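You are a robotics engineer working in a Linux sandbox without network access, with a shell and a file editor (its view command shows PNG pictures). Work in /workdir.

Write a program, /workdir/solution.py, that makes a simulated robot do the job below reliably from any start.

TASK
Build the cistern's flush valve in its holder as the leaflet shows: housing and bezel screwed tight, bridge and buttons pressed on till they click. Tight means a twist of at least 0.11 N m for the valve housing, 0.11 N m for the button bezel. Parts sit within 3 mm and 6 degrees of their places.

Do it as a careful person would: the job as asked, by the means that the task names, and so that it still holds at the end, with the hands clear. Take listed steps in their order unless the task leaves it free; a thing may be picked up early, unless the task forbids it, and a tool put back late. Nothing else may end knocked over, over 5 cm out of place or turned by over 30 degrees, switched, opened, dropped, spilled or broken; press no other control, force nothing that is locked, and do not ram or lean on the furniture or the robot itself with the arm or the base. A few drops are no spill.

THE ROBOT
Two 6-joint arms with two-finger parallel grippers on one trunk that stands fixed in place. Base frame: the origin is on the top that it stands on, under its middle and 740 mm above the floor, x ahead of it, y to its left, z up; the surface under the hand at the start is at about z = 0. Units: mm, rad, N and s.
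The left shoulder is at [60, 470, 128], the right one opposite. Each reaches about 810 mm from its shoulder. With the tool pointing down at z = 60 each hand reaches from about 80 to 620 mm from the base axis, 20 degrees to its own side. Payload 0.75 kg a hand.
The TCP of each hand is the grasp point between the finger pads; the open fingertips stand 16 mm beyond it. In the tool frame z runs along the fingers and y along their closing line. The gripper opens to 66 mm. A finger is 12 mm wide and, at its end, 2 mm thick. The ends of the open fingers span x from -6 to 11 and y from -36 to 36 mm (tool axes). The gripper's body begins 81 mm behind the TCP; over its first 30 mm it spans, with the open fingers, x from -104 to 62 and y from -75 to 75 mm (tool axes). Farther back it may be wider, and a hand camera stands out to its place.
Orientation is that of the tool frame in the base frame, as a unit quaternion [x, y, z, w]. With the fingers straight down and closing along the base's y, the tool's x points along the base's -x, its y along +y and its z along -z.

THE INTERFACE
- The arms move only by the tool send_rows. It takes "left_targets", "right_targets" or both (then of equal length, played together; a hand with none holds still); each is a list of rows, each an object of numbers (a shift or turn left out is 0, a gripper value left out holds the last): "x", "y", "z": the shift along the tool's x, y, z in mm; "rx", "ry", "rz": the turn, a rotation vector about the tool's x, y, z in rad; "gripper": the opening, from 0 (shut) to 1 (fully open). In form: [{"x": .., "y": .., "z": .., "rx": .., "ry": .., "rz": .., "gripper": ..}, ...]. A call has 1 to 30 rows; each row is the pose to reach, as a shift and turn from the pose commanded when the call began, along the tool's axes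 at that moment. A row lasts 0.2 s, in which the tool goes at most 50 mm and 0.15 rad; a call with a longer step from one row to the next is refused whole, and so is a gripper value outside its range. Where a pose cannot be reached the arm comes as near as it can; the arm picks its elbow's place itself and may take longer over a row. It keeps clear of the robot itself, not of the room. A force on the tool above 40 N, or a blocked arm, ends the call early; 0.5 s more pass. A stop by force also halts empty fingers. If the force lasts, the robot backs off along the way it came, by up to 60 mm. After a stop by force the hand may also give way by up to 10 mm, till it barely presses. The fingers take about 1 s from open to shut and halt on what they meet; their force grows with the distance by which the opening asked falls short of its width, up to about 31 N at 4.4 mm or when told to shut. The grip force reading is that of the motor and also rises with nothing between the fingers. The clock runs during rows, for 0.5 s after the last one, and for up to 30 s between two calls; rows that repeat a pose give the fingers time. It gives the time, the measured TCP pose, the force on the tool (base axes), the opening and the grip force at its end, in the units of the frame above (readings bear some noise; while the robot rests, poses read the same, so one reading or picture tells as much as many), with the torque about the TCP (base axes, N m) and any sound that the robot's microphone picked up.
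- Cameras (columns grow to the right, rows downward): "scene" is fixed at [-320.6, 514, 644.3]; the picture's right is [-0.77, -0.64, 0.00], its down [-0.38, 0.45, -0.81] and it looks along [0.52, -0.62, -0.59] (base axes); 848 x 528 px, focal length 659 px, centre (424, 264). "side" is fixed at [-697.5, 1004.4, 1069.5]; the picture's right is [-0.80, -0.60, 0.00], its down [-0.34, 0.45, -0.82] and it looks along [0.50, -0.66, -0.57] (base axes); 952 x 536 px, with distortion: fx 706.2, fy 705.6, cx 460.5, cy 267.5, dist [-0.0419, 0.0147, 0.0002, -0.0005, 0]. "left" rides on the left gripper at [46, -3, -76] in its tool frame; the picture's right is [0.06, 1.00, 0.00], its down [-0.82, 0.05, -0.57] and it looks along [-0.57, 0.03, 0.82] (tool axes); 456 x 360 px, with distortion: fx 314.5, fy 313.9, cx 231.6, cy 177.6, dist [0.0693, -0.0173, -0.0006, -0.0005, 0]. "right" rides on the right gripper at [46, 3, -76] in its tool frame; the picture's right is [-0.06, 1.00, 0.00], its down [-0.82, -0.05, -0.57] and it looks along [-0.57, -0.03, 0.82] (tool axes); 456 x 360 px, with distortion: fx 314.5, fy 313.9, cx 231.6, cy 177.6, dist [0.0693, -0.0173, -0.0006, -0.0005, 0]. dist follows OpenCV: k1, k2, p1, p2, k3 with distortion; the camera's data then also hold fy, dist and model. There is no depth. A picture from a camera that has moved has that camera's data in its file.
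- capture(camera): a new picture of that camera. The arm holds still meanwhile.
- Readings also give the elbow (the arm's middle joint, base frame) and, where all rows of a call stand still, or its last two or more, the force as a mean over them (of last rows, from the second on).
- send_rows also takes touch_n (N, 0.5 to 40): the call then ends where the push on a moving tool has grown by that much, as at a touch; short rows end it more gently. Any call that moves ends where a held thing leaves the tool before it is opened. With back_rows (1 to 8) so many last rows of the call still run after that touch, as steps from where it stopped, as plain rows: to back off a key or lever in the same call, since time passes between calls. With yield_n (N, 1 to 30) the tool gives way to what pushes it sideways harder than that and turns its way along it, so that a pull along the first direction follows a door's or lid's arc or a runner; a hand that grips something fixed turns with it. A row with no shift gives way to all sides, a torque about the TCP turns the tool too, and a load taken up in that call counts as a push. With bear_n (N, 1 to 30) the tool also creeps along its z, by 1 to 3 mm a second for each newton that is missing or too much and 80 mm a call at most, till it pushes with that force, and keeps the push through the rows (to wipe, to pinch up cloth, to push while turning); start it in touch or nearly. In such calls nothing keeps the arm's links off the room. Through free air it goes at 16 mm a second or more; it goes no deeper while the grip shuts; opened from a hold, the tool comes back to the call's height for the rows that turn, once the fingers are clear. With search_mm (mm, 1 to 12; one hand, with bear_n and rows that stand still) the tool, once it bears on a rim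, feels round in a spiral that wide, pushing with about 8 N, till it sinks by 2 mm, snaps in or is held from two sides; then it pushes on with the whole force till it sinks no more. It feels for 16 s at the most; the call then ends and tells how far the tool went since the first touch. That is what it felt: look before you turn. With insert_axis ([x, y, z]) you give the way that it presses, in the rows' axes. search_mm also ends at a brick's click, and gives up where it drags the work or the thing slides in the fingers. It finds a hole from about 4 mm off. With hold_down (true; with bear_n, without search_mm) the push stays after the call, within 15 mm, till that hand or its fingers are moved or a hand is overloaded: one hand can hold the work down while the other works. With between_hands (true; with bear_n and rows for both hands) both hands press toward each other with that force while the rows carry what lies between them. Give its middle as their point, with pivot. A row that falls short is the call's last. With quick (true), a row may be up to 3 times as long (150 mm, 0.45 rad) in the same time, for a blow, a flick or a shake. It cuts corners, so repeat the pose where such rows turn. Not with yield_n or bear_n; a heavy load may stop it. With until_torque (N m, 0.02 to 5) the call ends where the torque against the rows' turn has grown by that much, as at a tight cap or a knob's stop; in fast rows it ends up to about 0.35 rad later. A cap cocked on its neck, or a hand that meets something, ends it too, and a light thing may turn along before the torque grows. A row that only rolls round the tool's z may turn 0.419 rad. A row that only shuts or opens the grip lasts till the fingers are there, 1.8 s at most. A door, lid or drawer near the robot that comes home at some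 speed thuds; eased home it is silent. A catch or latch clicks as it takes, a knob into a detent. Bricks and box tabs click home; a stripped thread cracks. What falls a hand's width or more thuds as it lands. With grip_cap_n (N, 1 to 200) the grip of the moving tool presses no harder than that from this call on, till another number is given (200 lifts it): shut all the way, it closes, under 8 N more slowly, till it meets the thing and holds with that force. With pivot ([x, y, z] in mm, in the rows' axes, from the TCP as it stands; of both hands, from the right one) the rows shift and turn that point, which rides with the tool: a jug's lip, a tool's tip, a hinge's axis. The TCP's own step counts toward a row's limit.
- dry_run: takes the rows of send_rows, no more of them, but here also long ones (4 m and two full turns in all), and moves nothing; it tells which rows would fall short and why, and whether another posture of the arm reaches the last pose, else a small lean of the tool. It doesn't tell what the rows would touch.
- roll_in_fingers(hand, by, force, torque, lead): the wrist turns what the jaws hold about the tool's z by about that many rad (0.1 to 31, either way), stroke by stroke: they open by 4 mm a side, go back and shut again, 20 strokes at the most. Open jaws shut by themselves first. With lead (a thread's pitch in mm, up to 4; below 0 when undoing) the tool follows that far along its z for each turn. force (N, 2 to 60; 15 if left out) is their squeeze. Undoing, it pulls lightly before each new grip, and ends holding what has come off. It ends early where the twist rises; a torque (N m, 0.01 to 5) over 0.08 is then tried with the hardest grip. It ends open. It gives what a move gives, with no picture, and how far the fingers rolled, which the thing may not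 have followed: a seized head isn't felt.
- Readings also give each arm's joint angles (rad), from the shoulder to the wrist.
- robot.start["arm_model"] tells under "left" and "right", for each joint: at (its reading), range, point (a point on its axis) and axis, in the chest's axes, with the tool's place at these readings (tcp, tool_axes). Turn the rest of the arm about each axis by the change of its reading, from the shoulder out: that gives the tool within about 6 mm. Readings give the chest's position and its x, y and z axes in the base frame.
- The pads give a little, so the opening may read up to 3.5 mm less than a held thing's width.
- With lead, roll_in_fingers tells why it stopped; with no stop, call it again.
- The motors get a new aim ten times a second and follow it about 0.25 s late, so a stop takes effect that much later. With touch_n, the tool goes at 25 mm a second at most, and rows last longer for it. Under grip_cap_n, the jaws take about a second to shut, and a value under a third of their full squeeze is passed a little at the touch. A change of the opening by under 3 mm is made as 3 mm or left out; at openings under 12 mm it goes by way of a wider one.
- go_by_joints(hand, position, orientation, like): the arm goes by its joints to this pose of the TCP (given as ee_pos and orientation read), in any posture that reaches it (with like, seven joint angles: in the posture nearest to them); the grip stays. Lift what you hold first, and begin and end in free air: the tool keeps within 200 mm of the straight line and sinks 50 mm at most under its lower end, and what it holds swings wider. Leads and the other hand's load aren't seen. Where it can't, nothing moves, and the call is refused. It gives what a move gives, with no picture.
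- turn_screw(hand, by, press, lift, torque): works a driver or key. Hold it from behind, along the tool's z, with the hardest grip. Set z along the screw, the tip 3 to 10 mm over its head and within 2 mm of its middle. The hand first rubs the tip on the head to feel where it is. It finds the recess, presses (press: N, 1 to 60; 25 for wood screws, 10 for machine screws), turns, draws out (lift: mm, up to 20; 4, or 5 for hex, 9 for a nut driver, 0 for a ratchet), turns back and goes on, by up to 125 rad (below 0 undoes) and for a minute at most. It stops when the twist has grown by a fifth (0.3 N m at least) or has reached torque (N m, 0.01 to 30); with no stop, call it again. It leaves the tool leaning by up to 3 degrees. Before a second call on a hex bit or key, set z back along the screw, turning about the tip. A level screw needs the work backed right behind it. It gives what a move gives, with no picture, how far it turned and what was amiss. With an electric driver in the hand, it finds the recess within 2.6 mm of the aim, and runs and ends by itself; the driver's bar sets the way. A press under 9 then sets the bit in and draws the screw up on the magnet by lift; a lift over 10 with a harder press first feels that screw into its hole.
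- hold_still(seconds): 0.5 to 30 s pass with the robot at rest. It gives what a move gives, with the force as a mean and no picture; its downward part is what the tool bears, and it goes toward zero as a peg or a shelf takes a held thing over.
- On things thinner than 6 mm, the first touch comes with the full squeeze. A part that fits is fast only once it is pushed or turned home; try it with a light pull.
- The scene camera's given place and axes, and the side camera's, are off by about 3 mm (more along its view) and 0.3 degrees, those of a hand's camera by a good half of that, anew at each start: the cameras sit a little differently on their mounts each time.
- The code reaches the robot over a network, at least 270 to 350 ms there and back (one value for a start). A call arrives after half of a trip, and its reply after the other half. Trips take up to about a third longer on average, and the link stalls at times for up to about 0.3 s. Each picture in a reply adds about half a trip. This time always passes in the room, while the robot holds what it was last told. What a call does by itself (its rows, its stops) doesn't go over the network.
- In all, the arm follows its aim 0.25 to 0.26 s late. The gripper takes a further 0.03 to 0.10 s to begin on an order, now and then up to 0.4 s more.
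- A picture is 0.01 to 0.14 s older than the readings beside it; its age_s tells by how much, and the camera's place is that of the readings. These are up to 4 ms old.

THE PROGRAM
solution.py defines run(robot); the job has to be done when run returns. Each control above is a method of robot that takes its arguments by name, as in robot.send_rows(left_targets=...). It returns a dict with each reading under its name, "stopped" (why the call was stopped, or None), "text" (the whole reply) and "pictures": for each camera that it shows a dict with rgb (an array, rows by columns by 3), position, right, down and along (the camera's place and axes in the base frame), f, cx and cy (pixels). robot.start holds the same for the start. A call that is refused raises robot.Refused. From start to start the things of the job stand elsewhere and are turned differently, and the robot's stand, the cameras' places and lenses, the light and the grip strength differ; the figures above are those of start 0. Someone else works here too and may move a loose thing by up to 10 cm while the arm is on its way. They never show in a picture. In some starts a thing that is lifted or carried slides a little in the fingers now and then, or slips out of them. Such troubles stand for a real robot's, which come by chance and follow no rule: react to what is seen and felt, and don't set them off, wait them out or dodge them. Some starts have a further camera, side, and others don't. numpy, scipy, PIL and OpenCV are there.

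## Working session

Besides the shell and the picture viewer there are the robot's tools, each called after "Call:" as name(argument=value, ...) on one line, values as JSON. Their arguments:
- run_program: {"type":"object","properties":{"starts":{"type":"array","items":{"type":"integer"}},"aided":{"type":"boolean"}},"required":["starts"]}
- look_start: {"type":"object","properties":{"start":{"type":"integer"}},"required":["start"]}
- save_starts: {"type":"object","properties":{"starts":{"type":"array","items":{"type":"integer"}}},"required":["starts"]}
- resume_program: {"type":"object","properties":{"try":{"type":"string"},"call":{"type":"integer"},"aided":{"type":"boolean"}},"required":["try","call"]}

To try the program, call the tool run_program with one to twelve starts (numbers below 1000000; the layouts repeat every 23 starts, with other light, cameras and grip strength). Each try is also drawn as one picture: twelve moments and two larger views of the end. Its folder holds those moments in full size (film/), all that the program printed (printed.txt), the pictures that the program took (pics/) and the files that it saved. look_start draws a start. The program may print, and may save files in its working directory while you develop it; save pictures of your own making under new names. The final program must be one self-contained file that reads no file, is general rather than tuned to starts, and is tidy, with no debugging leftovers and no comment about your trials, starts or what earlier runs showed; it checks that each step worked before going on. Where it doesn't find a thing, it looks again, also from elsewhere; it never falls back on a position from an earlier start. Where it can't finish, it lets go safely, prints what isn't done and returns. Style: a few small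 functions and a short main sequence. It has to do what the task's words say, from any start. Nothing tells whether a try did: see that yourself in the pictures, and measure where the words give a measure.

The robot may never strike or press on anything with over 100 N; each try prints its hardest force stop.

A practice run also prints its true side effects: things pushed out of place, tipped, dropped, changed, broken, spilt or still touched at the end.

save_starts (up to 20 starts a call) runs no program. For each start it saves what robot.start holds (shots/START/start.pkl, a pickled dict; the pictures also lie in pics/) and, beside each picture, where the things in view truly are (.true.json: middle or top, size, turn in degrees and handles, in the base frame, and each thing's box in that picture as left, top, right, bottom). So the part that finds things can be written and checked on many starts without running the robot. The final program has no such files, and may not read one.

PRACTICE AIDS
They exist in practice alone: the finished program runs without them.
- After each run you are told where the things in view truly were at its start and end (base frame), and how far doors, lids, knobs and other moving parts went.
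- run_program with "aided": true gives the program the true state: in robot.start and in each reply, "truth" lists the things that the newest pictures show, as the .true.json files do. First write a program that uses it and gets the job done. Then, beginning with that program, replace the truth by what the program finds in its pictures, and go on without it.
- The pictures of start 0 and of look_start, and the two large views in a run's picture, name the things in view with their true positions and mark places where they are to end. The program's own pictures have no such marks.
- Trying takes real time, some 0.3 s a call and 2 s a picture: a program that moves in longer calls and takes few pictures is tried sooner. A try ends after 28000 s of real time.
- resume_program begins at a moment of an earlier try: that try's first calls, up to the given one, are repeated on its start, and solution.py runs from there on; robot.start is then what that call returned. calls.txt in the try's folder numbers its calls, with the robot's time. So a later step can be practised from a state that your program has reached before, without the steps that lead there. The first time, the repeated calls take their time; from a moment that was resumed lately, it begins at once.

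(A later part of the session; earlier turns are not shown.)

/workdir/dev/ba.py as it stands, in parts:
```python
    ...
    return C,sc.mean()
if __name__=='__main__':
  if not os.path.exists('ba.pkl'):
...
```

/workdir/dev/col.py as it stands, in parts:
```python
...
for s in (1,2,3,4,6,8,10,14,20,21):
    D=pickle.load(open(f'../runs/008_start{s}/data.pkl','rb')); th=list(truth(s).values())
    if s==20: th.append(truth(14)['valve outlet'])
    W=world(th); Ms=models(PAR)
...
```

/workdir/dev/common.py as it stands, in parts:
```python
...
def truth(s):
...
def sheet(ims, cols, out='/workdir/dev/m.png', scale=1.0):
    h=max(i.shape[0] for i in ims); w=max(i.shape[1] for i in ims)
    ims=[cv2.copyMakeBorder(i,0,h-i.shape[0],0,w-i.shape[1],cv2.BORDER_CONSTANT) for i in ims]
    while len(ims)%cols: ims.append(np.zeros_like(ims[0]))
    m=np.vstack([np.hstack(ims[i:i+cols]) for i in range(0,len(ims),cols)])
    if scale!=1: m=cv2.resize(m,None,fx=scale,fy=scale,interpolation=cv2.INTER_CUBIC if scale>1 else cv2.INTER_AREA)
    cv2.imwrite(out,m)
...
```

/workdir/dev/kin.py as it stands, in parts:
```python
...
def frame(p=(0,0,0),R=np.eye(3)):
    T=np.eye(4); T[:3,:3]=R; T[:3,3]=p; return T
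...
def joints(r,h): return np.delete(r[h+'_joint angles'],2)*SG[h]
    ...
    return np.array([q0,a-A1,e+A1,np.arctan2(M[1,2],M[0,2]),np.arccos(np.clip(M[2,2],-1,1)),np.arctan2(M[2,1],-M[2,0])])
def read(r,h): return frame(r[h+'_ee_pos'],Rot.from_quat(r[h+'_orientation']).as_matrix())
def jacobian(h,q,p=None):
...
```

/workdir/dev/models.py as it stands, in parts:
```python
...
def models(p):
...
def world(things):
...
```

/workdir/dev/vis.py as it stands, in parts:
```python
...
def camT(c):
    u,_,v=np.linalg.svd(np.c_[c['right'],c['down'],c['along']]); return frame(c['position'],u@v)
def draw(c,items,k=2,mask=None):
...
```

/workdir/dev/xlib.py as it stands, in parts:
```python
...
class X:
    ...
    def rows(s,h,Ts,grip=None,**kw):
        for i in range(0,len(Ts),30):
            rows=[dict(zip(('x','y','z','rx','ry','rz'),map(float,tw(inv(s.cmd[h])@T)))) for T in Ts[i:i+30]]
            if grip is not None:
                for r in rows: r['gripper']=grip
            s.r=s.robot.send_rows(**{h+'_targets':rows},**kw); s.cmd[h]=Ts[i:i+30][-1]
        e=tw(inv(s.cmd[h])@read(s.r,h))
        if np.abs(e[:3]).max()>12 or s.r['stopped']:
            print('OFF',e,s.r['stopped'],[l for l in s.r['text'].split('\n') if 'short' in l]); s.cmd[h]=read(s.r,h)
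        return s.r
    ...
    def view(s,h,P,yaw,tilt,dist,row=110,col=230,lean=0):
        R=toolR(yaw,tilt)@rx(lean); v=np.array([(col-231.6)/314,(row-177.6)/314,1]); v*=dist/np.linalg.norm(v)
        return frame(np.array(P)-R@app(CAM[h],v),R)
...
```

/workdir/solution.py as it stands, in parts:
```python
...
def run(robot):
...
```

View /workdir/dev/m.png

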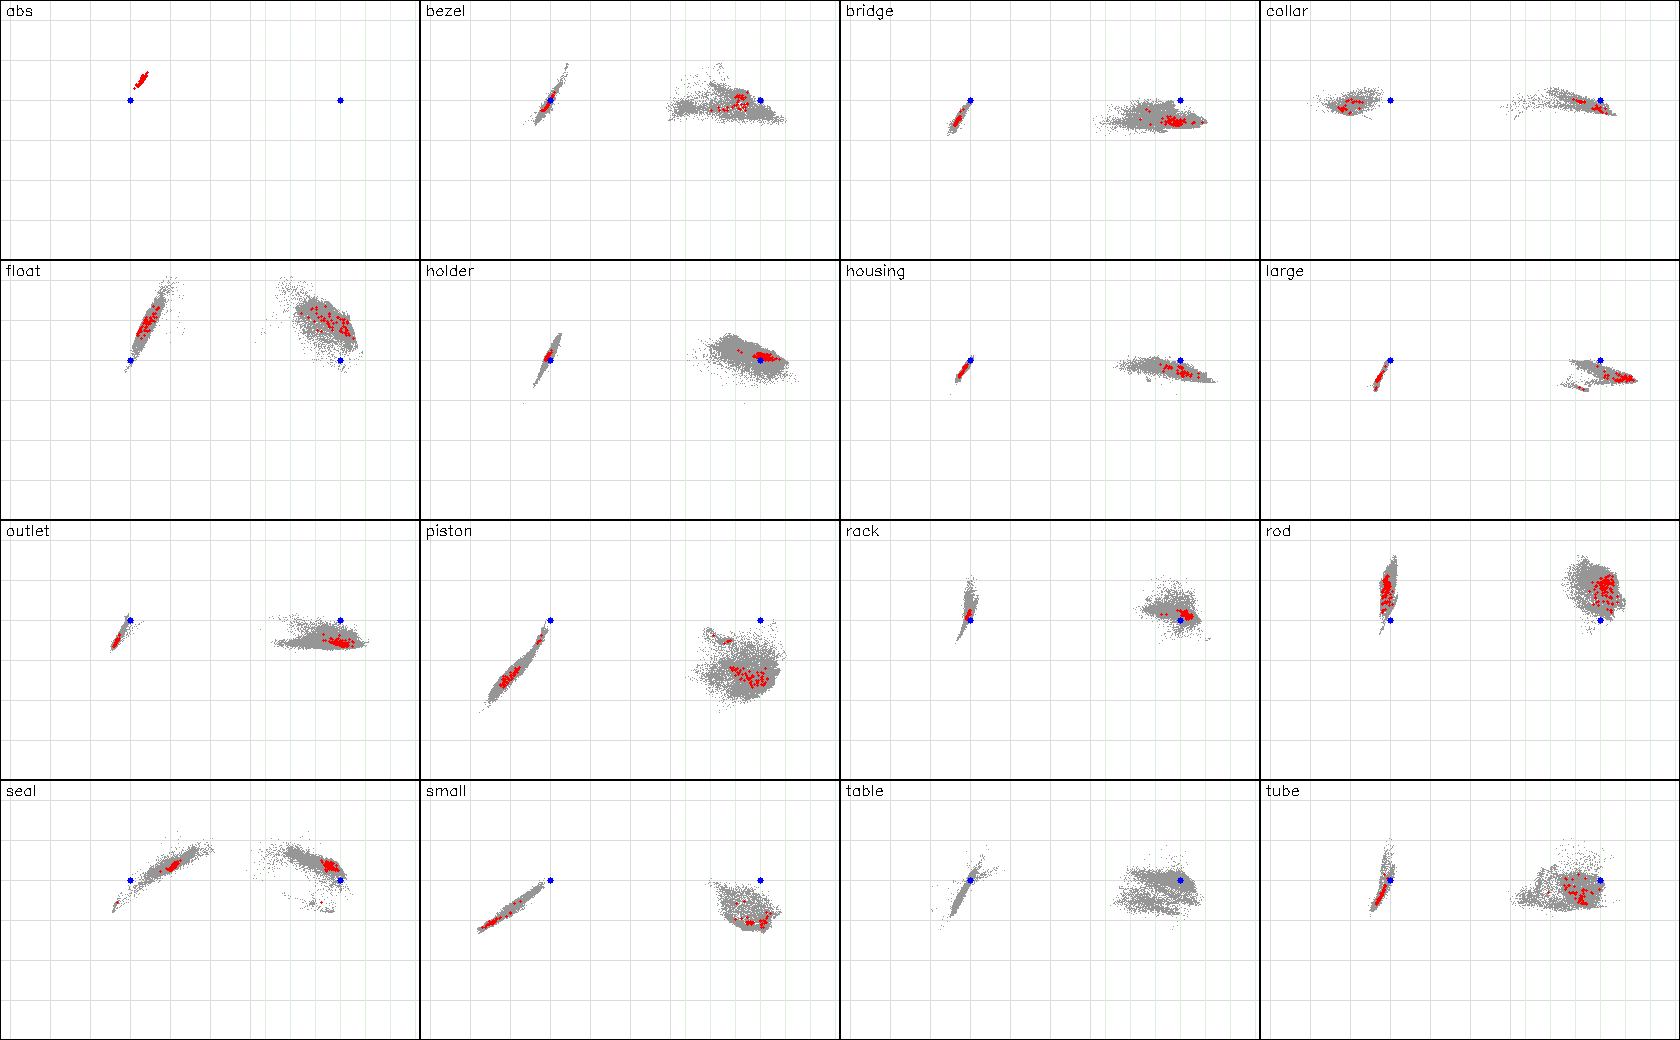

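```bash
mkdir -p /workdir/dev/src && cd /workdir/dev/src && cat > a_geo.py <<'E'
"""Builds the cistern's flush valve in its holder, in the leaflet's order.

Every part is a small model of rings and boxes. The hand cameras fit these models to the edges
that they see, and one Kalman filter turns the fits into the places of the parts and the errors
of both arms. One hand sets a part while the other watches it. Units: mm, rad, N, N m.
"""
import itertools

import cv2
import numpy as np
from scipy.spatial.transform import Rotation

DEG = np.pi / 180


# ---------------------------------------------------------------- poses

def pose(x=0, y=0, z=0, rx=0, ry=0, rz=0):
    T = np.eye(4)
    T[:3, :3] = cv2.Rodrigues(np.array([rx, ry, rz], float))[0]
    T[:3, 3] = x, y, z
    return T


def twist(T):
    return np.r_[T[:3, 3], Rotation.from_matrix(T[:3, :3]).as_rotvec()]


inv = np.linalg.inv


def carry(T, points):
    return np.asarray(points) @ T[:3, :3].T + T[:3, 3]


def adjoint(T):
    R = T[:3, :3]
    return np.block([[R, np.cross(T[:3, 3], R.T).T], [0 * R, R]])


def norm(vectors):
    return np.linalg.norm(vectors, axis=-1)


def spread(*mm_and_degrees):
    """The covariance of a pose with these six standard deviations."""
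    return np.diag(np.square(np.multiply(mm_and_degrees, [1, 1, 1, DEG, DEG, DEG])))


# ---------------------------------------------------------------- shapes

X, Y, RADIUS, BORE, FOOT, TOP, BEVEL, X0, X1, HALF_Y = range(10)


def ring(radius, foot, top, bore=0, x=0, y=0, bevel=0, xs=(-999, 999), half_y=999):
    """An upright, perhaps hollow cylinder, cut to a range of x and y about its axis."""
    return [x, y, radius, bore, foot, top, bevel, *xs, half_y]


def box(x0, x1, y0, y1, foot, top):
    dx, dy = abs(x1 - x0) / 2, abs(y1 - y0) / 2
    return ring(1.02 * np.hypot(dx, dy), foot, top, 0, (x0 + x1) / 2, (y0 + y1) / 2, 0, (-dx, dx), dy)


def rim(solid, angles, radius, z):
    x = solid[X] + np.clip(radius * np.cos(angles), solid[X0], solid[X1])
    y = solid[Y] + np.clip(radius * np.sin(angles), -solid[HALF_Y], solid[HALF_Y])
    return np.stack(np.broadcast_arrays(x, y, z), -1).reshape(-1, 3)


def around(radius, step):
    count = max(12, int(2 * np.pi * radius / step))
    return (np.arange(count) + .5) * 2 * np.pi / count


def skin(shape, step=6):
    """Points all over the sides of a shape."""
    return np.vstack([rim(s, around(s[RADIUS], step), s[RADIUS],
                          np.linspace(s[FOOT], s[TOP], 2 + int((s[TOP] - s[FOOT]) / step))[:, None]) for s in shape])


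def distance(shape, points):
    """How near the points come to a shape, its bores taken as filled."""
    x, y, z = points[:, :1] - shape[:, X], points[:, 1:2] - shape[:, Y], points[:, 2:]
    dx = np.maximum(np.maximum(shape[:, X0] - x, x - shape[:, X1]), 0)
    side = np.maximum(np.hypot(x, y) - shape[:, RADIUS], np.hypot(dx, np.maximum(abs(y) - shape[:, HALF_Y], 0)))
    return np.hypot(side, np.maximum(np.maximum(shape[:, FOOT] - z, z - shape[:, TOP]), 0)).min(initial=999)


def edges(shape, eye, step):
    """Points and tangents along the rims and the outline of a shape as seen from the eye."""
    points, tangents = [], []
    for s in shape:
        for radius, bevel in [(s[RADIUS], s[BEVEL]), (s[BORE], 0)][:1 + (s[BORE] > 0)]:
            a = around(radius, step)
            along = rim(s, a + .01, radius, 0) - rim(s, a - .01, radius, 0)
            real = norm(along) > 1e-6
            outline = real & ((bevel == 0) | (np.cross(eye - rim(s, a, radius, 0), along)[:, 2] < 0))
            points.append(rim(s, a, radius - bevel / 2, s[TOP] - bevel / 2)[outline])
            tangents.append(along[outline])
            if s[TOP] - s[FOOT] > 1:
                points.append(rim(s, a, radius, s[FOOT])[real])
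                tangents.append(along[real])
        a = around(1, .025)
        flat = rim(s, a, s[RADIUS], eye[2]) - eye
        bearing = np.arctan2(np.cross(flat.mean(0), flat)[:, 2], flat @ flat.mean(0))
        heights = np.arange(s[FOOT] + step / 2, s[TOP] - s[BEVEL] - step / 3, step)
        points.append(rim(s, a[[bearing.argmin(), bearing.argmax()]], s[RADIUS], heights[:, None]))
        tangents.append(np.tile([0, 0, 1.], (2 * len(heights), 1)))
    tangents = np.vstack(tangents)
    return np.vstack(points), tangents / norm(tangents)[:, None]


def hidden(shape, points, eye, grow):
    """Which of the points a shape, grown by some millimetres, hides from the eye."""
    ray = (eye - points)[:, None] + 1e-9
    start = points[:, None] - shape[:, [X, Y, X]] * [1, 1, 0]
    low = np.c_[shape[:, X0], -shape[:, HALF_Y], shape[:, FOOT]] - grow
    high = np.c_[shape[:, X1], shape[:, HALF_Y], shape[:, TOP] - shape[:, BEVEL] * (grow < 0)] + grow
    ends = np.sort([(low - start) / ray, (high - start) / ray], axis=0)
    a, b, c = ((u[..., :2] * v[..., :2]).sum(2) for u, v in ((ray, ray), (ray, start), (start, start)))
    root = np.sqrt(np.maximum(b * b - a * (c - (shape[:, RADIUS] + grow) ** 2), 0))
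    enter = np.maximum(ends[0].max(2).clip(0), (-b - root) / a)
    leave = np.minimum(ends[1].min(2).clip(None, 1), (root - b) / a)
    widest = np.maximum((a * enter + 2 * b) * enter, (a * leave + 2 * b) * leave) + c
    bore = (shape[:, BORE] - grow) * (shape[:, BORE] > 0)
    return ((leave > enter) & (widest > bore ** 2) & (high[:, 2] > low[:, 2])).any(1)


def hand_shape(width):
    """The gripper in its tool frame: tapering fingers, rail, wrist and two camera blocks."""
    cuts = (0, 7, 15, 25, 37, 52, 70, 92)
    fingers = [box(max(-2 - .33 * b, -28), min(9 + .27 * b, 30), side * width / 2,
                   side * (width / 2 + min(1.5 + .44 * b, 27)), TIP - b, TIP - a)
               for a, b in zip(cuts, cuts[1:]) for side in (-1, 1)]
    return np.array(fingers + [box(-22, 22, -75, 75, -112, -75), box(-38, 32, -32, 32, -225, -80),
                               box(20, 62, -14, 14, -100, -74), box(-106, -35, -23, 23, -140, -81)])


def finger_corners(width, side):
    """The corners of a finger's outline as its own hand's camera sees it."""
    corners = np.array([[-25.1, 6.5, -50], [-1.5, 0, 15.9], [8.7, .2, 16.2], [17.4, 22.6, -30]])
    return (corners + [0, width / 2, 0]) * [1, side, 1]


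TIP, OPEN = 16, 66
ROD = [ring(3.95, 0, 32.9), ring(6.45, 32.9, 43.5)]
SHAPES = {name: np.array(solids, float) for name, solids in {
    'holder': [box(-56, 56, -56, 56, 0, 27.5)] + [ring(3.3, 27.5, 28, x=x, y=y) for x in (-46, 46) for y in (-46, 46)],
    'outlet': [ring(39.5, 27.5, 31.9), ring(41, 31.9, 37.6), ring(32.9, 37.6, 48.9, 29.2),
               ring(3.85, 37.6, 78, bevel=2), ring(16.05, 32, 57.1, 12.6, x=54), ring(15, 34.5, 35, x=54),
               ring(7, 32, 78, x=-52, bevel=1), ring(3.5, 78, 158.7, x=-52, bevel=2)],
    'seal': [ring(24.5, 0, 3.1), ring(8.8, 3.1, 17.1, 4.05)],
    'piston': [ring(20, 0, 2.8), ring(9.35, 2.8, 25.2), ring(21.75, 25.2, 63.6, bevel=2.7), ring(7.5, 63.6, 87.2)],
    'housing': [ring(29.2, 0, 13.9, 26.3), ring(29.1, 39.4, 109, 26.3)],
    'tube': [ring(12.25, 0, 109.6, 9.8)],
    'float': [ring(15.7, 1.2, 34.6, 3.6)],
    'collar': [ring(9.7, 0, 12.8, 3.6)],
    'bridge': [ring(32.5, 0, 11.6), ring(24.85, 11.6, 21.8), ring(20.7, 21.8, 33.4, 17.8),
               ring(7.6, 19.8, 33.3, 4, x=10), ring(7.6, 19.8, 33.3, 4, x=-10),
               ring(16.4, .7, 11.6, 13.2, x=54), ring(9, .2, 11.7, 3.6, x=-52)],
    'first rod': ROD,
    'second rod': ROD,
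    'bezel': [ring(24.8, 0, 41.4, 21.7), ring(27.5, 41.4, 43.6, 21.7, bevel=1.5)],
    'large button': [ring(20.8, 0, 21.5, xs=(-2.6, 999)), ring(4.4, 21.5, 21.6, x=10)],
    'small button': [ring(20.7, 0, 21.1, xs=(-999, -3.4), half_y=20.4), ring(2.1, 21.1, 21.2, x=-10)],
}.items()}
HUES = {'seal': 31, 'float': 63, 'first rod': 82, 'second rod': 82, 'collar': 158, 'small button': 205, 'piston': 235}


E
cat > b_view.py <<'E'
# ---------------------------------------------------------------- pictures

def camera_pose(picture):
    u, _, v = np.linalg.svd(np.c_[picture['right'], picture['down'], picture['along']])
    return pose(*picture['position'], *Rotation.from_matrix(u @ v).as_rotvec())


def blur(image, sigma):
    return cv2.GaussianBlur(image.astype(np.float32), (0, 0), sigma)


def sample(image, pixels):
    pixels = pixels.astype(np.float32)
    return cv2.remap(image, pixels[..., 0], pixels[..., 1], cv2.INTER_LINEAR, borderMode=cv2.BORDER_REPLICATE)


class View:
    """A hand camera's picture as brightness and two colour differences, on a log scale."""

    def __init__(self, picture):
        self.lens = picture
        opponents = np.float32([[.33, .33, .33], [1, -1, 0], [.5, .5, -1]])
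        self.image = blur(np.log(np.asarray(picture['rgb']) + 20.), .6) @ opponents.T
        self.free = np.ones(self.image.shape[:2], np.uint8)
        dx, dy = cv2.Sobel(self.image, -1, 1, 0) / 8, cv2.Sobel(self.image, -1, 0, 1) / 8
        slopes = np.array([norm(dx * np.cos(a) + dy * np.sin(a)) for a in np.arange(8) * np.pi / 8])
        slopes = np.maximum(slopes - 1.5 * np.roll(slopes, 4, axis=0), 0)
        self.edge_maps = np.array([blur(s / (s + .03), 1.3) for s in slopes])

    def project(self, points):
        c = self.lens
        x, y = (points[:, :2] / np.maximum(points[:, 2:], 1)).T
        k1, k2, p1, p2, _ = c.get('dist', [0] * 5)
        r = np.minimum(x * x + y * y, 1.5)
        scale = 1 + k1 * r + k2 * r * r + 2 * p1 * y + 2 * p2 * x
        return np.c_[c['cx'] + c['f'] * (x * scale + p2 * r), c['cy'] + c.get('fy', c['f']) * (y * scale + p1 * r)] - .5

    def inside(self, pixels):
        """Which pixels lie in the picture and beside the fingers."""
        within = (pixels > 2).all(1) & (pixels < np.array(self.free.shape[::-1]) - 3).all(1)
        u, v = (pixels * within[:, None]).astype(int).T
        return within & (self.free[v, u] > 0)

    def mask_fingers(self, tool, width):
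        for side in (-1, 1):
            a, b, c, d = self.project(carry(tool, finger_corners(width, side)))
            far = c + 4 * (d - c)
            corners = np.int32([[a, b, c, far, [far[0], a[1]]]])
            cv2.fillPoly(self.free, corners, 0)
            cv2.polylines(self.free, corners, True, 0, 7)

    def colour(self, name):
        """Where the picture has a colour that this thing may have."""
        light, a, b = blur(self.image, 1).transpose(2, 0, 1)
        hue, strength = np.arctan2(b, a) / DEG % 360, np.hypot(a, b)
        if name in HUES:
            return (abs(hue - HUES[name]) < (11 if HUES[name] < 90 else 17)) & (strength > (.45 if HUES[name] < 90 else .2))
        brown = (abs(hue - 60) < 12) & (strength > .12) & (self.free > 0)
        if name in ('holder', 'bezel') or not brown.any():
            return self.free > 0
        if name == 'table':
            return brown & (abs(strength / np.median(strength[brown]) - 1.15) < .45)
        return strength < .7 * np.median(strength[brown])

    def outline(self, shape, T, others=()):
        """The visible edge points of a shape at T, their tangents, and the share that is in view."""
        eye = inv(T)[:3, 3]
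        points, tangents = edges(shape, eye, np.clip(3 * norm(eye) / self.lens['f'], 1.2, 3))
        facing = ~hidden(shape, points, eye, -.3)
        seen = carry(T, points)
        keep = facing & (seen[:, 2] > 20) & self.inside(self.project(seen))
        for other, place in others:
            keep[keep] = ~hidden(other, carry(inv(place), seen[keep]), inv(place)[:3, 3], 1)
        return points[keep], tangents[keep], keep.sum() / max(facing.sum(), 1)

    def normals(self, T, points, tangents):
        """The edge points' pixels, their normals, and how they move along these with the pose."""
        pixels = self.project(carry(T, points))
        slope = np.stack([self.project(carry(T, points + step)) - pixels for step in np.eye(3) / 100], 2) * 100
        normals = np.einsum('nij,nj->ni', slope, tangents)[:, ::-1] * [1, -1]
        normals /= norm(normals)[:, None] + 1e-9
        shift = np.einsum('ni,nij->nj', normals, slope)
        return pixels, normals, np.c_[shift, np.cross(points, shift)]

    def slide(self, T, points, tangents, likely, reach):
        """Turns the line of sight to the best match within so many pixels; gives its score too."""
        pixels, normals, _ = self.normals(T, points, tangents)
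        kinds = np.round(np.arctan2(normals[:, 1], normals[:, 0]) * 8 / np.pi).astype(int) % 8
        size = (2 * reach + 1,) * 2
        votes = sum(cv2.getRectSubPix(self.edge_maps[k], size, tuple(p)) * cv2.getRectSubPix(likely, size, tuple(p))
                    for k, p in zip(kinds, pixels))
        _, best, _, found = cv2.minMaxLoc(votes)
        here = np.r_[pixels.mean(0) - [self.lens['cx'], self.lens['cy']], self.lens['f']]
        there = here + [found[0] - reach, found[1] - reach, 0]
        return best / (len(points) + 10), pose(0, 0, 0, *np.cross(here / norm(here), there / norm(there))) @ T

    def nearest_edges(self, pixels, normals, likely, sigma):
        """How far along its normal each point's edge lies in the picture, and how clear it is."""
        steps = np.arange(-.5, 2 * np.ceil(2.5 * sigma + 1) + .6, .5) - np.ceil(2.5 * sigma + 1)
        lines = pixels[:, None] + steps[:, None] * normals[:, None]
        profile = sum(sample(self.image, lines + k * normals[:, None, ::-1] * [1, -1]) for k in (-1.2, 0, 1.2)) / 3
        slope = norm(profile[:, 2:] - profile[:, :-2])
        a, b, c = slope[:, :-2], slope[:, 1:-1], slope[:, 2:]
        peak = (b > a) & (b >= c)
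        offsets = steps[2:-2] + peak * .25 * (a - c) / np.minimum(a - 2 * b + c, -1e-6)
        weights = peak * b * b / (b * b + .05 ** 2) * np.sqrt(b / (b.max(1, keepdims=True) + 1e-6))
        weights = weights * np.exp(-.5 * (offsets / sigma) ** 2) * sample(likely, lines[:, 2:-2])
        return (weights * offsets).sum(1) / (weights.sum(1) + 1e-9), weights.max(1)

    def fit(self, outline, T, expected, doubt, likely, sigma):
        """Fits an outline from T on; gives a score, the pose and the information that it adds."""
        prior = inv(doubt)
        for turn, sigma in enumerate(np.r_[np.geomspace(sigma, .7, 8), .7]):
            if turn % 5 == 0:
                points, tangents, _ = outline(T)
            if len(points) < 8:
                return 0, T, 0 * prior
            pixels, normals, J = self.normals(T, points, tangents)
            offsets, clear = self.nearest_edges(pixels, normals, likely, sigma)
            weighted = J.T * clear / (clear + .25) / (2 * sigma) ** 2
            T = T @ pose(*np.linalg.solve(weighted @ J + prior, weighted @ offsets - prior @ twist(inv(expected) @ T)))
        return clear.mean(), T, weighted @ J


E
cat > c_filter.py <<'E'
# ---------------------------------------------------------------- what is known, and how well

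class Link:
    """A rigid link whose pose on its parent has six error states in the filter."""

    def __init__(self, belief, T, doubt, parent=None):
        self.belief, self.states = belief, slice(6 * len(belief.links), 6 * len(belief.links) + 6)
        belief.links.append(self)
        belief.doubt = np.pad(belief.doubt, (0, 6))
        self.put(T, doubt, parent)

    def put(self, T, doubt, parent=None):
        self.T, self.parent = T, parent
        self.belief.doubt[self.states] = self.belief.doubt[:, self.states] = 0
        self.loosen(doubt)

    def loosen(self, doubt):
        self.belief.doubt[self.states, self.states] += doubt

    def correct(self, change):
        self.T = self.T @ pose(*change)

    def locate(self):
        """The pose in the base frame, and its twist for a unit of each error state."""
        T, twists = self.parent.locate() if self.parent else (np.eye(4), np.zeros((6, len(self.belief.doubt))))
        twists[:, self.states] = adjoint(T @ self.T)
        return T @ self.T, twists

    @property
    def place(self):
        return self.locate()[0]


class Joints(Link):
    """An arm's six joints; the error states are the offsets of their readings."""
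    read = offset = np.zeros(6)

    def correct(self, change):
        self.offset = self.offset + change

    def locate(self):
        T, twists = self.parent.locate()
        frames = [T @ F for F in chain(self.read + self.offset)]
        twists[:, self.states] = joint_twists(frames, np.zeros(3))
        return frames[-1], twists


class Belief:
    """The Kalman filter over all links."""

    def __init__(self):
        self.links, self.doubt = [], np.zeros((0, 0))

    def between(self, frame, link):
        """The pose of a link in another's frame, its covariance, and its slope in the states."""
        (A, a), (B, b) = frame.locate(), link.locate()
        slope = adjoint(inv(B)) @ (b - a)
        return inv(A) @ B, slope @ self.doubt @ slope.T + spread(.1, .1, .1, .1, .1, .1), slope

    def update(self, frame, link, fitted, information):
        expected, doubt, slope = self.between(frame, link)
        gain = self.doubt @ slope.T
        change = gain @ np.linalg.solve(doubt, twist(inv(expected) @ fitted))
        self.doubt -= gain @ information @ inv(np.eye(6) + doubt @ information) @ gain.T
        self.doubt = (self.doubt + self.doubt.T) / 2
        for each in self.links:
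            each.correct(change[each.states])


# ---------------------------------------------------------------- the arms

UPPER_ARM, ELBOW_BEND, FOREARM, WRIST = 305.85, .19595, 300, 199.7
LOW = np.array([-3.05, -1.81, .5, -1.8, .25, -2.95])
HIGH = np.array([3.05, 1.2, 2.75, 1.8, 2.16, 2.95])


def chain(q):
    """The frames of the six joints from the shoulder; the last is the tool's."""
    steps = [pose(rz=q[0]), pose(ry=q[1]),
             pose(UPPER_ARM * np.sin(ELBOW_BEND), 0, UPPER_ARM * np.cos(ELBOW_BEND), ry=q[2]),
             pose(z=FOREARM, rz=q[3]), pose(ry=q[4]), pose(z=WRIST, rz=q[5])]
    return list(itertools.accumulate(steps, np.matmul))


def joint_twists(frames, point):
    axes = np.array([F[:3, axis] for F, axis in zip(frames, (2, 1, 1, 2, 1, 2))])
    return np.c_[np.cross(axes, point - np.array(frames)[:, :3, 3]), axes].T


def angles(T):
    """The joint angles, elbow up, for a tool pose; out of reach, those of the stretched arm."""
    x, y, z = wrist = T[:3, 3] - WRIST * T[:3, 2]
    bend = np.arccos(np.clip((wrist @ wrist - UPPER_ARM ** 2 - FOREARM ** 2) / (2 * UPPER_ARM * FOREARM), -1, 1))
    lean = np.arctan2(np.hypot(x, y), z) - np.arctan2(FOREARM * np.sin(bend), UPPER_ARM + FOREARM * np.cos(bend))
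    R = pose(ry=-lean - bend) @ pose(rz=-np.arctan2(y, x)) @ T
    return np.array([np.arctan2(y, x), lean - ELBOW_BEND, bend + ELBOW_BEND, np.arctan2(R[1, 2], R[0, 2]),
                     np.arccos(np.clip(R[2, 2], -1, 1)), np.arctan2(R[2, 1], -R[2, 0])])


E
```

```text
(no output)
```

```bash
cd /workdir/dev/src && cat > d_arm.py <<'E'
STIFFNESS = np.array([200, 160, 130, 35, 65, 15])
SHAKE = spread(.25, .25, .25, .08, .08, .08)


class Trouble(Exception):
    """A step has not worked."""


class Arm:
    """One arm: where it truly is, and moves that allow for the friction in its soft joints."""

    def __init__(self, robot, belief, side):
        model, chest = robot.start['arm_model'][side], pose(*np.round(robot.start['chest position']))
        self.robot, self.side, self.shoulder = robot, side, chest @ pose(*model['point'][1])
        tool = chest @ pose(*model['tcp'], *Rotation.from_matrix(np.transpose(model['tool_axes'])).as_rotvec())
        self.mount = inv(tool) @ camera_pose(robot.start['pictures'][side])
        self.base = Link(belief, self.shoulder, spread(4, 4, 4, .4, .4, .4))
        self.joints = Joints(belief, None, np.diag(np.repeat([.4 * DEG, 2.5 * DEG], 3) ** 2), self.base)
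        self.tool = Link(belief, pose(), SHAKE, self.joints)
        self.camera = Link(belief, self.mount, spread(1.5, 2.5, 2.5, .17, .17, .17), self.tool)
        self.drag = np.array([[-.25, -2.8, -1.4, -.12, -.27, -.04], [.25, 1.6, 1.1, .12, .27, .04]])
        self.torque = np.zeros(6)
        self.read(robot.start)

    def read(self, reply):
        self.reply, self.width = reply, reply[self.side + '_width']
        turn = Rotation.from_quat(reply[self.side + '_orientation']).as_rotvec()
        self.joints.read = angles(inv(self.shoulder) @ pose(*reply[self.side + '_ee_pos'], *turn))
        self.force = np.array(reply[self.side + '_ft_force'])
        frames = chain(self.joints.read)
        self.torque = -np.r_[self.force / 1000, reply[self.side + '_moment']] @ joint_twists(frames, frames[4][:3, 3])

    def solve(self, T):
        """The joint readings at which the tool is truly at T."""
        return angles(inv(self.base.T) @ T) - self.joints.offset

    def tool_at(self, q):
        return self.base.T @ chain(q + self.joints.offset)[-1]

    def reaches(self, T):
        q = self.solve(T)
        return ((LOW < q) & (q < HIGH)).all()

    def polar(self, bearing, reach, z, tilt):
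        """A tool pose in the arm's plane; bearing and outward tilt are in degrees."""
        x, y = self.shoulder[:2, 3]
        return pose(x, y, z, rz=-np.sign(y) * bearing * DEG) @ pose(reach, ry=np.pi - tilt * DEG)

    def send(self, changes, width=None, **options):
        """Sends rows that change the joints' aim by these amounts."""
        aim = self.joints.read + self.torque / STIFFNESS
        origin = inv(chain(aim)[-1])
        rows = [dict(zip(('x', 'y', 'z', 'rx', 'ry', 'rz'), twist(origin @ chain(aim + c)[-1]).tolist())) for c in changes]
        if width is not None:
            rows[0]['gripper'] = float(np.clip(width / OPEN, 0, 1))
        self.read(self.robot.send_rows(**{self.side + '_targets': rows}, **options))
        self.tool.put(pose(), SHAKE, self.joints)

    def follow(self, path):
        """Goes through joint readings, pushing each joint on by what its friction holds back."""
        while len(path):
            steps = np.diff(np.vstack([self.joints.read, path[:28]]), axis=0)
            counts = np.ceil(abs(steps @ np.diag([1, 1, 1, 1, 1, .7])).sum(1) / .12).astype(int)
            counts[0] += 2
            changes = np.cumsum(np.repeat(steps / counts[:, None], counts, axis=0), axis=0)
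            path = path[28:]
E
cat > e_world.py <<'E'
# ---------------------------------------------------------------- looking

FIXTURES = np.array([ring(50, 0, 45), ring(42, 45, 105)] + [ring(26, z, z + 30, x=22 - .33 * z) for z in range(105, 560, 30)]
                    + [ring(75, 0, 150, x=60, y=y) for y in (-470, 470)], float)
FOUND, KEPT, MISSED = .55, .42, .3


class Thing(Link):
    """A part or the holder. It is 'lost', 'loose', 'held' or 'set'."""

    def __init__(self, belief, name):
        super().__init__(belief, pose(), np.zeros((6, 6)))
        self.name, self.shape, self.skin = name, SHAPES[name], skin(SHAPES[name])
        self.round = not self.shape[:, X].any()
        self.middle, self.size = self.skin.mean(0), norm(self.skin - self.skin.mean(0)).max()
        self.state, self.score, self.sightings = 'lost', None, 0

    def attitudes(self):
        """The ways in which it may rest on the table or in the rack."""
        z = 8 if self.name in ('tube', 'first rod', 'second rod') else 0
        return [pose(z=z, rz=a) for a in np.arange(1 if self.round else 24) * 15 * DEG]


class World:
    """The arms and the things, kept up to date from pictures."""

    def __init__(self, robot):
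        self.robot, self.belief = robot, Belief()
        self.arms = [Arm(robot, self.belief, side) for side in ('left', 'right')]
        self.things = {name: Thing(self.belief, name) for name in SHAPES}

    def other(self, arm):
        return self.arms[arm is self.arms[0]]

    def known(self):
        return [thing for thing in self.things.values() if thing.state != 'lost']

    def picture(self, arm):
        picture = self.robot.capture(camera=arm.side)['pictures'][arm.side]
        arm.joints.read = angles(inv(arm.shoulder) @ camera_pose(picture) @ inv(arm.mount))
        arm.joints.loosen(np.diag(np.repeat([.01 * DEG, .04 * DEG], 3) ** 2))
        return View(picture)

    def gauge_camera(self, arm):
        """Finds where the camera sits on its hand from the outline of the open fingers."""
        view, share = self.picture(arm), np.linspace(.1, .9, 15)[:, None]
        sides = [pair for side in (-1, 1) for pair in itertools.pairwise(finger_corners(arm.width, side))]
        points = np.vstack([a + share * (b - a) for a, b in sides])
        tangents = np.repeat([b - a for a, b in sides], len(share), axis=0)
        T, doubt, _ = self.belief.between(arm.camera, arm.tool)
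        light = view.image[..., 0]
        likely = blur(cv2.morphologyEx(np.uint8(light < np.median(light[:90]) - .4), cv2.MORPH_GRADIENT, np.ones((5, 5))), 1)
        start = view.slide(T, points, tangents, likely, 25)[1]
        score, fitted, information = view.fit(lambda _: (points, tangents, 1), start, T, doubt, likely, 8)
        if score > KEPT:
            self.belief.update(arm.camera, arm.tool, fitted, information)
        return score

    def look(self, arm, search=True):
        """Takes a picture, follows the known things in it and seeks the lost ones."""
        view = self.picture(arm)
        view.mask_fingers(inv(arm.camera.T), arm.width)
        for thing in sorted(self.known(), key=lambda thing: -min(thing.sightings, 2)):
            self.follow(view, arm, thing)
        for thing in self.things.values():
            if search and thing.state == 'lost' and thing.name != 'holder':
                self.seek(view, arm, thing)
        holder, outlet = self.things['holder'], self.things['outlet']
        if holder.state == 'lost' and outlet.state != 'lost':
            holder.put(outlet.T, spread(1, 1, .3, .3, .3, 1.5) + self.belief.doubt[outlet.states, outlet.states] * 4)
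            holder.state = 'loose'
            self.follow(view, arm, holder)
        return view

    def screens(self, arm, thing, T):
        """What may stand between the camera and a thing at T, in the camera's frame."""
        camera, other, middle = inv(arm.camera.place), self.other(arm), carry(T, thing.middle)
        found = [(FIXTURES, camera), (hand_shape(other.width), camera @ other.tool.place)]
        for each in self.known():
            place = camera @ each.place
            if each is not thing and norm(np.cross(carry(place, each.middle), middle / norm(middle))) < thing.size + each.size:
                found.append((each.shape, place))
        return found

    def follow(self, view, arm, thing):
        expected, doubt, _ = self.belief.between(arm.camera, thing)
        thing.score = None
        if not view.inside(view.project(carry(expected, thing.skin[::7]))).any() or norm(expected[:3, 3]) > 600:
            return
        screens = self.screens(arm, thing, expected)
        points, tangents, share = view.outline(thing.shape, expected, screens)
        if len(points) < 15 or share < .25:
            return
        likely = blur(cv2.dilate(np.uint8(view.colour(thing.name)), np.ones((5, 5))), 1)
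        J = view.normals(expected, points, tangents)[2]
        sigma = np.sqrt(((J @ doubt) * J).sum(1).max() + 1)
        start = view.slide(expected, points, tangents, likely, int(2.5 * sigma))[1] if sigma > 2.5 else expected
        if sigma > 6 and share < .6:
            return
        thing.score, fitted, information = view.fit(lambda T: view.outline(thing.shape, T, screens), start, expected, doubt, likely, min(sigma, 3))
        change = twist(inv(expected) @ fitted)
        thing.surprise = np.sqrt(change @ np.linalg.solve(doubt, change))
        thing.debug = share, sigma
        if thing.score > KEPT and thing.surprise < 6:
            self.belief.update(arm.camera, thing, fitted, information)
            thing.sightings += 1
        elif thing.state == 'loose' and share > .6 and (thing.score < MISSED or thing.sightings < 2):
            thing.state = 'lost'

    def seek(self, view, arm, thing):
        camera, table, colour = arm.camera.place, view.colour('table'), view.colour(thing.name) & (view.free > 0)
        size = np.median(norm(thing.skin - thing.middle)) * view.lens['f'] / camera[2, 3] / 1.2
        likely = blur(cv2.dilate(np.uint8(colour), np.ones((5, 5))), 1)
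        response = blur(colour & ~table, size / 2) * blur(table | (view.free == 0), 1.5 * size) ** 2
        tries = []
        for _ in range(4):
            _, height, _, seed = cv2.minMaxLoc(response)
            cv2.circle(response, seed, int(1.5 * size), 0, -1)
            ray = camera[:3, :3] @ [seed[0] - view.lens['cx'], seed[1] - view.lens['cy'], view.lens['f']]
            for attitude in thing.attitudes() if height > .04 and ray[2] < -.55 * norm(ray) else []:
                middle = carry(attitude, thing.middle)
                T = inv(camera) @ pose(*camera[:3, 3] + ray * (middle[2] - camera[2, 3]) / ray[2] - middle) @ attitude
                points, tangents, share = view.outline(thing.shape, T)
                if share > .75:
                    score, slid = view.slide(T, points, tangents, likely, int(.7 * size) + 2)
                    ray2 = camera[:3, :3] @ carry(slid, thing.middle)
                    tries.append((score, pose(*camera[:3, 3] + ray2 * (middle[2] - camera[2, 3]) / ray2[2] - middle) @ attitude))
        best = FOUND, None
        for _, place in sorted(tries, key=lambda t: -t[0])[:3]:
            thing.put(place, spread(40, 40, .3, .2, .2, .1 if thing.round else 15))
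            T, doubt, _ = self.belief.between(arm.camera, thing)
            screens = self.screens(arm, thing, T)
            if view.outline(thing.shape, T, screens)[2] > .7 and all(norm((each.place - place)[:3, 3]) > 25 for each in self.known() if each.name != 'holder'):
                score, fitted, information = view.fit(lambda T: view.outline(thing.shape, T, screens), T, T, doubt, likely, 2.5)
                best = max(best, (score, place, fitted, information), key=lambda b: b[0])
        if best[1] is not None:
            thing.put(best[1], spread(40, 40, .3, .2, .2, .1 if thing.round else 15))
            self.belief.update(arm.camera, thing, *best[2:])
            thing.state, thing.score, thing.sightings = 'loose', best[0], 1


E
cd .. && cat > mk.sh <<'E'
#!/bin/sh
cd /workdir/dev && cat src/*.py > sol.py
E
chmod +x mk.sh && cat > off1.py <<'E'
import sys,time
from common import *
from sol import *
import models
np.set_printoptions(precision=1,suppress=True,linewidth=200)
class Mock:
    def capture(s,camera): return {'pictures':{camera:s.pic}}
def true_places(s):
    th=list(truth(s).values())
    if s%23==20 and not any(t['name']=='valve outlet' for t in th): th.append(truth(14)['valve outlet'])
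    return models.world(th)
def err(th,W):
    k='rod' if 'rod' in th.name else th.name.split()[0]
    T=min([T for n,T in W if n==k],key=lambda T:norm((T-th.place)[:3,3]))
    return np.r_[(th.place-T)[:2,3],0 if th.round else twist(inv(T)@th.place)[5]/DEG]
if __name__=='__main__':
  verbose='-v' in sys.argv
  for s in [int(a) for a in sys.argv[1:] if a!='-v']:
    t0=time.time(); R=Mock(); R.start=start(s); w=World(R); D=pickle.load(open(f'../runs/008_start{s}/data.pkl','rb')); W=true_places(s); ev=[]
    for i,l in enumerate(D['log']):
        for a in w.arms: a.read(l['r'])
        arm=w.arms[l['h']=='right']; arm.tool.put(pose(),SHAKE,arm.joints); R.pic=l['pic']
        if i%8==0: ev.append('gauge %.2f'%w.gauge_camera(arm))
        before={n:(t.state,t.sightings) for n,t in w.things.items()}
        w.look(arm)
        for n,t in w.things.items():
            if t.state=='lost' and before[n][0]!='lost': ev.append(f'{i}:-{n}')
            elif t.state!='lost' and t.sightings==1 and t.score and norm(err(t,W))>60: ev.append(f'{i}:false {n} {t.score:.2f} {t.place[:2,3]}')
        if verbose: print(i,' '.join(f'{n[:5]}{"+" if t.sightings==1 else ":"}{t.score:.2f}'+(f'/{t.surprise:.0f}/{t.debug[1]:.0f}' if t.sightings>1 else '') for n,t in w.things.items() if t.score is not None))
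    print('==',s,'%.0fs'%(time.time()-t0),ev,[a.joints.offset[3:]/DEG for a in w.arms])
    print('  ',' '.join(f'{n[:5]}:{t.sightings}{err(t,W).round().astype(int).tolist() if t.state!="lost" else "LOST"}'.replace(' ','') for n,t in w.things.items()))
E
./mk.sh; export OMP_NUM_THREADS=1; python3 --version; python3 off1.py -v 2 3
```

```text
Python 3.13.15
0 colla+0.64
1 housi+0.65 colla:0.70/1/9
2 seal+0.64 pisto+0.68 housi:0.58/1/1 float+0.70 colla:0.62/1/2
3 seal:0.68/0/1 pisto:0.64/0/1 housi:0.61/1/2
4 seal:0.80/1/1 pisto:0.53/1/1 float:0.74/1/1
5 seal:0.67/1/1 pisto:0.63/1/1 float:0.70/1/1 first+0.55 large+0.66
6 seal:0.70/0/1 first:0.49/1/1 large:0.71/0/1
7 seal:0.64/0/1 float:0.75/1/1
8 
9 bezel+0.69
10 holde+0.81 outle+0.61 seal:0.53/1/14 first:0.48/2/5 bezel:0.71/1/3 large:0.77/1/2
11 holde:0.69/0/1 outle:0.62/0/1 seal:0.71/1/2 bezel:0.65/1/2 large:0.81/0/1 small+0.83
12 holde:0.71/0/1 outle:0.62/1/1 seal:0.71/0/1 pisto:0.78/1/1 housi:0.51/1/1 float:0.71/1/1 first:0.53/1/1
13 holde:0.79/1/1 outle:0.64/1/1 seal:0.69/0/1 housi:0.48/1/1 float:0.74/0/1 first:0.62/1/1 secon+0.60
14 holde:0.79/1/1 outle:0.65/1/1 seal:0.73/0/1 housi:0.58/2/1 float:0.70/0/1
15 first:0.47/0/2 secon:0.50/0/1 bezel:0.69/2/1
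== 2 40s ['gauge 0.64', 'gauge 0.58'] [array([-2.2, -0.3,  3.5]), array([-2.4, -0.1,  1.1])]
   holde:5[-1,0,0] outle:5[-1,1,0] seal:11[0,0,0] pisto:5[0,0,0] housi:6[1,0,0] tube:0LOST float:7[0,-1,0] colla:3[2,-1,0] bridg:0LOST first:6[-2,0,0] secon:2[-2,1,0] bezel:4[-3,1,0] large:4[-2,1,-1] small:1[-3,1,0]
0 small+0.78
1 small:0.71/1/6
2 holde+0.78 outle+0.58 first+0.57 large+0.69 small:0.68/1/3
3 holde:0.76/1/2 outle:0.62/1/1 first:0.57/1/1 bezel+0.60
4 holde:0.85/1/2 float+0.71 first:0.45/1/1 large:0.68/1/2
5 holde:0.78/1/1 outle:0.62/1/1 pisto+0.71 float:0.71/0/1 first:0.61/0/1 secon+0.83 large:0.82/1/1
6 holde:0.80/1/1 outle:0.62/1/1 pisto:0.74/0/1 float:0.75/1/1
7 first:0.49/0/2 secon:0.58/1/1 large:0.83/0/1
8 float:0.74/1/34 colla+0.65
9 float:0.70/3/4 colla:0.65/2/1
10 holde:0.64/4/5 outle:0.44/1/1 pisto:0.69/1/1 float:0.69/0/1 colla:0.60/1/1
11 holde:0.67/1/2 outle:0.47/1/1 seal+0.64 float:0.67/0/1
12 holde:0.74/1/1 seal:0.66/1/1 pisto:0.65/0/1 first:0.34/1/1 secon:0.41/0/1
13 holde:0.68/1/1 outle:0.50/1/1 seal:0.74/1/1 pisto:0.54/1/1 float:0.62/0/1 first:0.44/1/1 secon:0.68/0/1 large:0.63/1/1
14 holde:0.70/1/1 outle:0.50/1/1 seal:0.68/1/1 pisto:0.47/1/1 first:0.42/0/1 secon:0.66/0/1 large:0.66/0/1
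15 pisto:0.74/0/1 housi+0.62
== 3 27s ['gauge 0.87', 'gauge 0.76'] [array([ 1.5, -1. ,  1. ]), array([ 0.9,  1.5, -3.4])]
   holde:10[7,5,0] outle:8[7,5,0] seal:4[8,5,0] pisto:7[7,5,0] housi:1[7,5,0] tube:0LOST float:8[7,5,0] colla:3[7,6,0] bridg:0LOST first:7[8,4,0] secon:4[8,4,0] bezel:1[7,5,0] large:6[8,4,0] small:3[9,4,0]
```

```bash
cd /workdir/dev && export OMP_NUM_THREADS=1 && cat > dbg.py <<'E'
from common import *
import sol
from sol import *
def overlay(w,arm,view,k=2,names=None,text=''):
    im=cv2.resize(view.lens['rgb'][...,::-1],None,fx=k,fy=k,interpolation=cv2.INTER_CUBIC); labels=[]
    for t in w.known():
        if names and t.name not in names: continue
        T=inv(arm.camera.place)@t.place
        if not view.inside(view.project(carry(T,t.skin[::7]))).any(): continue
        P,tg,share=view.outline(t.shape,T,w.screens(arm,t,T))
        if len(P)==0: continue
        uv,n,_=view.normals(T,P,tg); off,clear=view.nearest_edges(uv,n,np.ones(view.free.shape,np.float32),1)
        for (u,v),c in zip((uv+.5)*k-.5,clear): cv2.circle(im,(int(u*16),int(v*16)),12,(0,255,0) if c>.3 else (0,0,255),-1,cv2.LINE_AA,4)
        labels.append(f'{t.name[:5]} {t.score:.2f}' if t.score is not None else '')
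    im=im[::-1,::-1].copy()
    for i,l in enumerate([text]+[l for l in labels if l]): cv2.putText(im,l,(4,14+14*i),0,.45,(0,255,255),1,cv2.LINE_AA)
    return im
E
cat > t1.py <<'E'
from off1 import *
from dbg import overlay
import cProfile,pstats
ims=[]
def go(s,show):
    R=Mock(); R.start=start(s); w=World(R); D=pickle.load(open(f'../runs/008_start{s}/data.pkl','rb')); W=true_places(s); rods=iter(['first rod','second rod'])
    for n,T in W:
        if n=='rack': continue
        t=w.things[next(rods) if n=='rod' else n+' button' if n in('large','small') else n]; t.put(T,spread(.6,.6,.3,.2,.2,1)); t.state='set'; t.sightings=2*(t.name in HUES or n=='holder')
    for i,l in enumerate(D['log']):
        for a in w.arms: a.read(l['r'])
        arm=w.arms[l['h']=='right']; arm.tool.put(pose(),SHAKE,arm.joints); R.pic=l['pic']
        if i%8==0: w.gauge_camera(arm)
        v=w.look(arm)
        if i in show: ims.append(overlay(w,arm,v)[:,150:760])
cProfile.run('go(2,(10,11,13))','p.out'); pstats.Stats('p.out').sort_stats('cumtime').print_stats(16)
sheet(ims,3)
E
python3 t1.py | cut -c1-150 | tail -20
```

```text
   ncalls  tottime  percall  cumtime  percall filename:lineno(function)
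        1    0.000    0.000    7.492    7.492 {built-in method builtins.exec}
        1    0.001    0.001    7.492    7.492 <string>:1(<module>)
        1    0.002    0.002    7.490    7.490 /workdir/dev/t1.py:5(go)
       16    0.002    0.000    6.690    0.418 /workdir/dev/sol.py:518(look)
      224    0.013    0.000    5.524    0.025 /workdir/dev/sol.py:544(follow)
       90    0.055    0.001    3.046    0.034 /workdir/dev/sol.py:280(fit)
      300    0.049    0.000    2.764    0.009 /workdir/dev/sol.py:235(outline)
      176    0.001    0.000    1.651    0.009 /workdir/dev/sol.py:559(<lambda>)
     1497    0.401    0.000    1.563    0.001 /workdir/dev/sol.py:114(hidden)
       18    0.001    0.000    1.325    0.074 /workdir/dev/sol.py:497(picture)
       18    0.538    0.030    1.313    0.073 /workdir/dev/sol.py:190(__init__)
    28230    0.997    0.000    0.997    0.000 {method 'reduce' of 'numpy.ufunc' objects}
      300    0.117    0.000    0.970    0.003 /workdir/dev/sol.py:90(edges)
3780/2694    0.033    0.000    0.715    0.000 /workdir/dev/sol.py:317(locate)
     7237    0.018    0.000    0.705    0.000 /workdir/dev/sol.py:41(norm)
```

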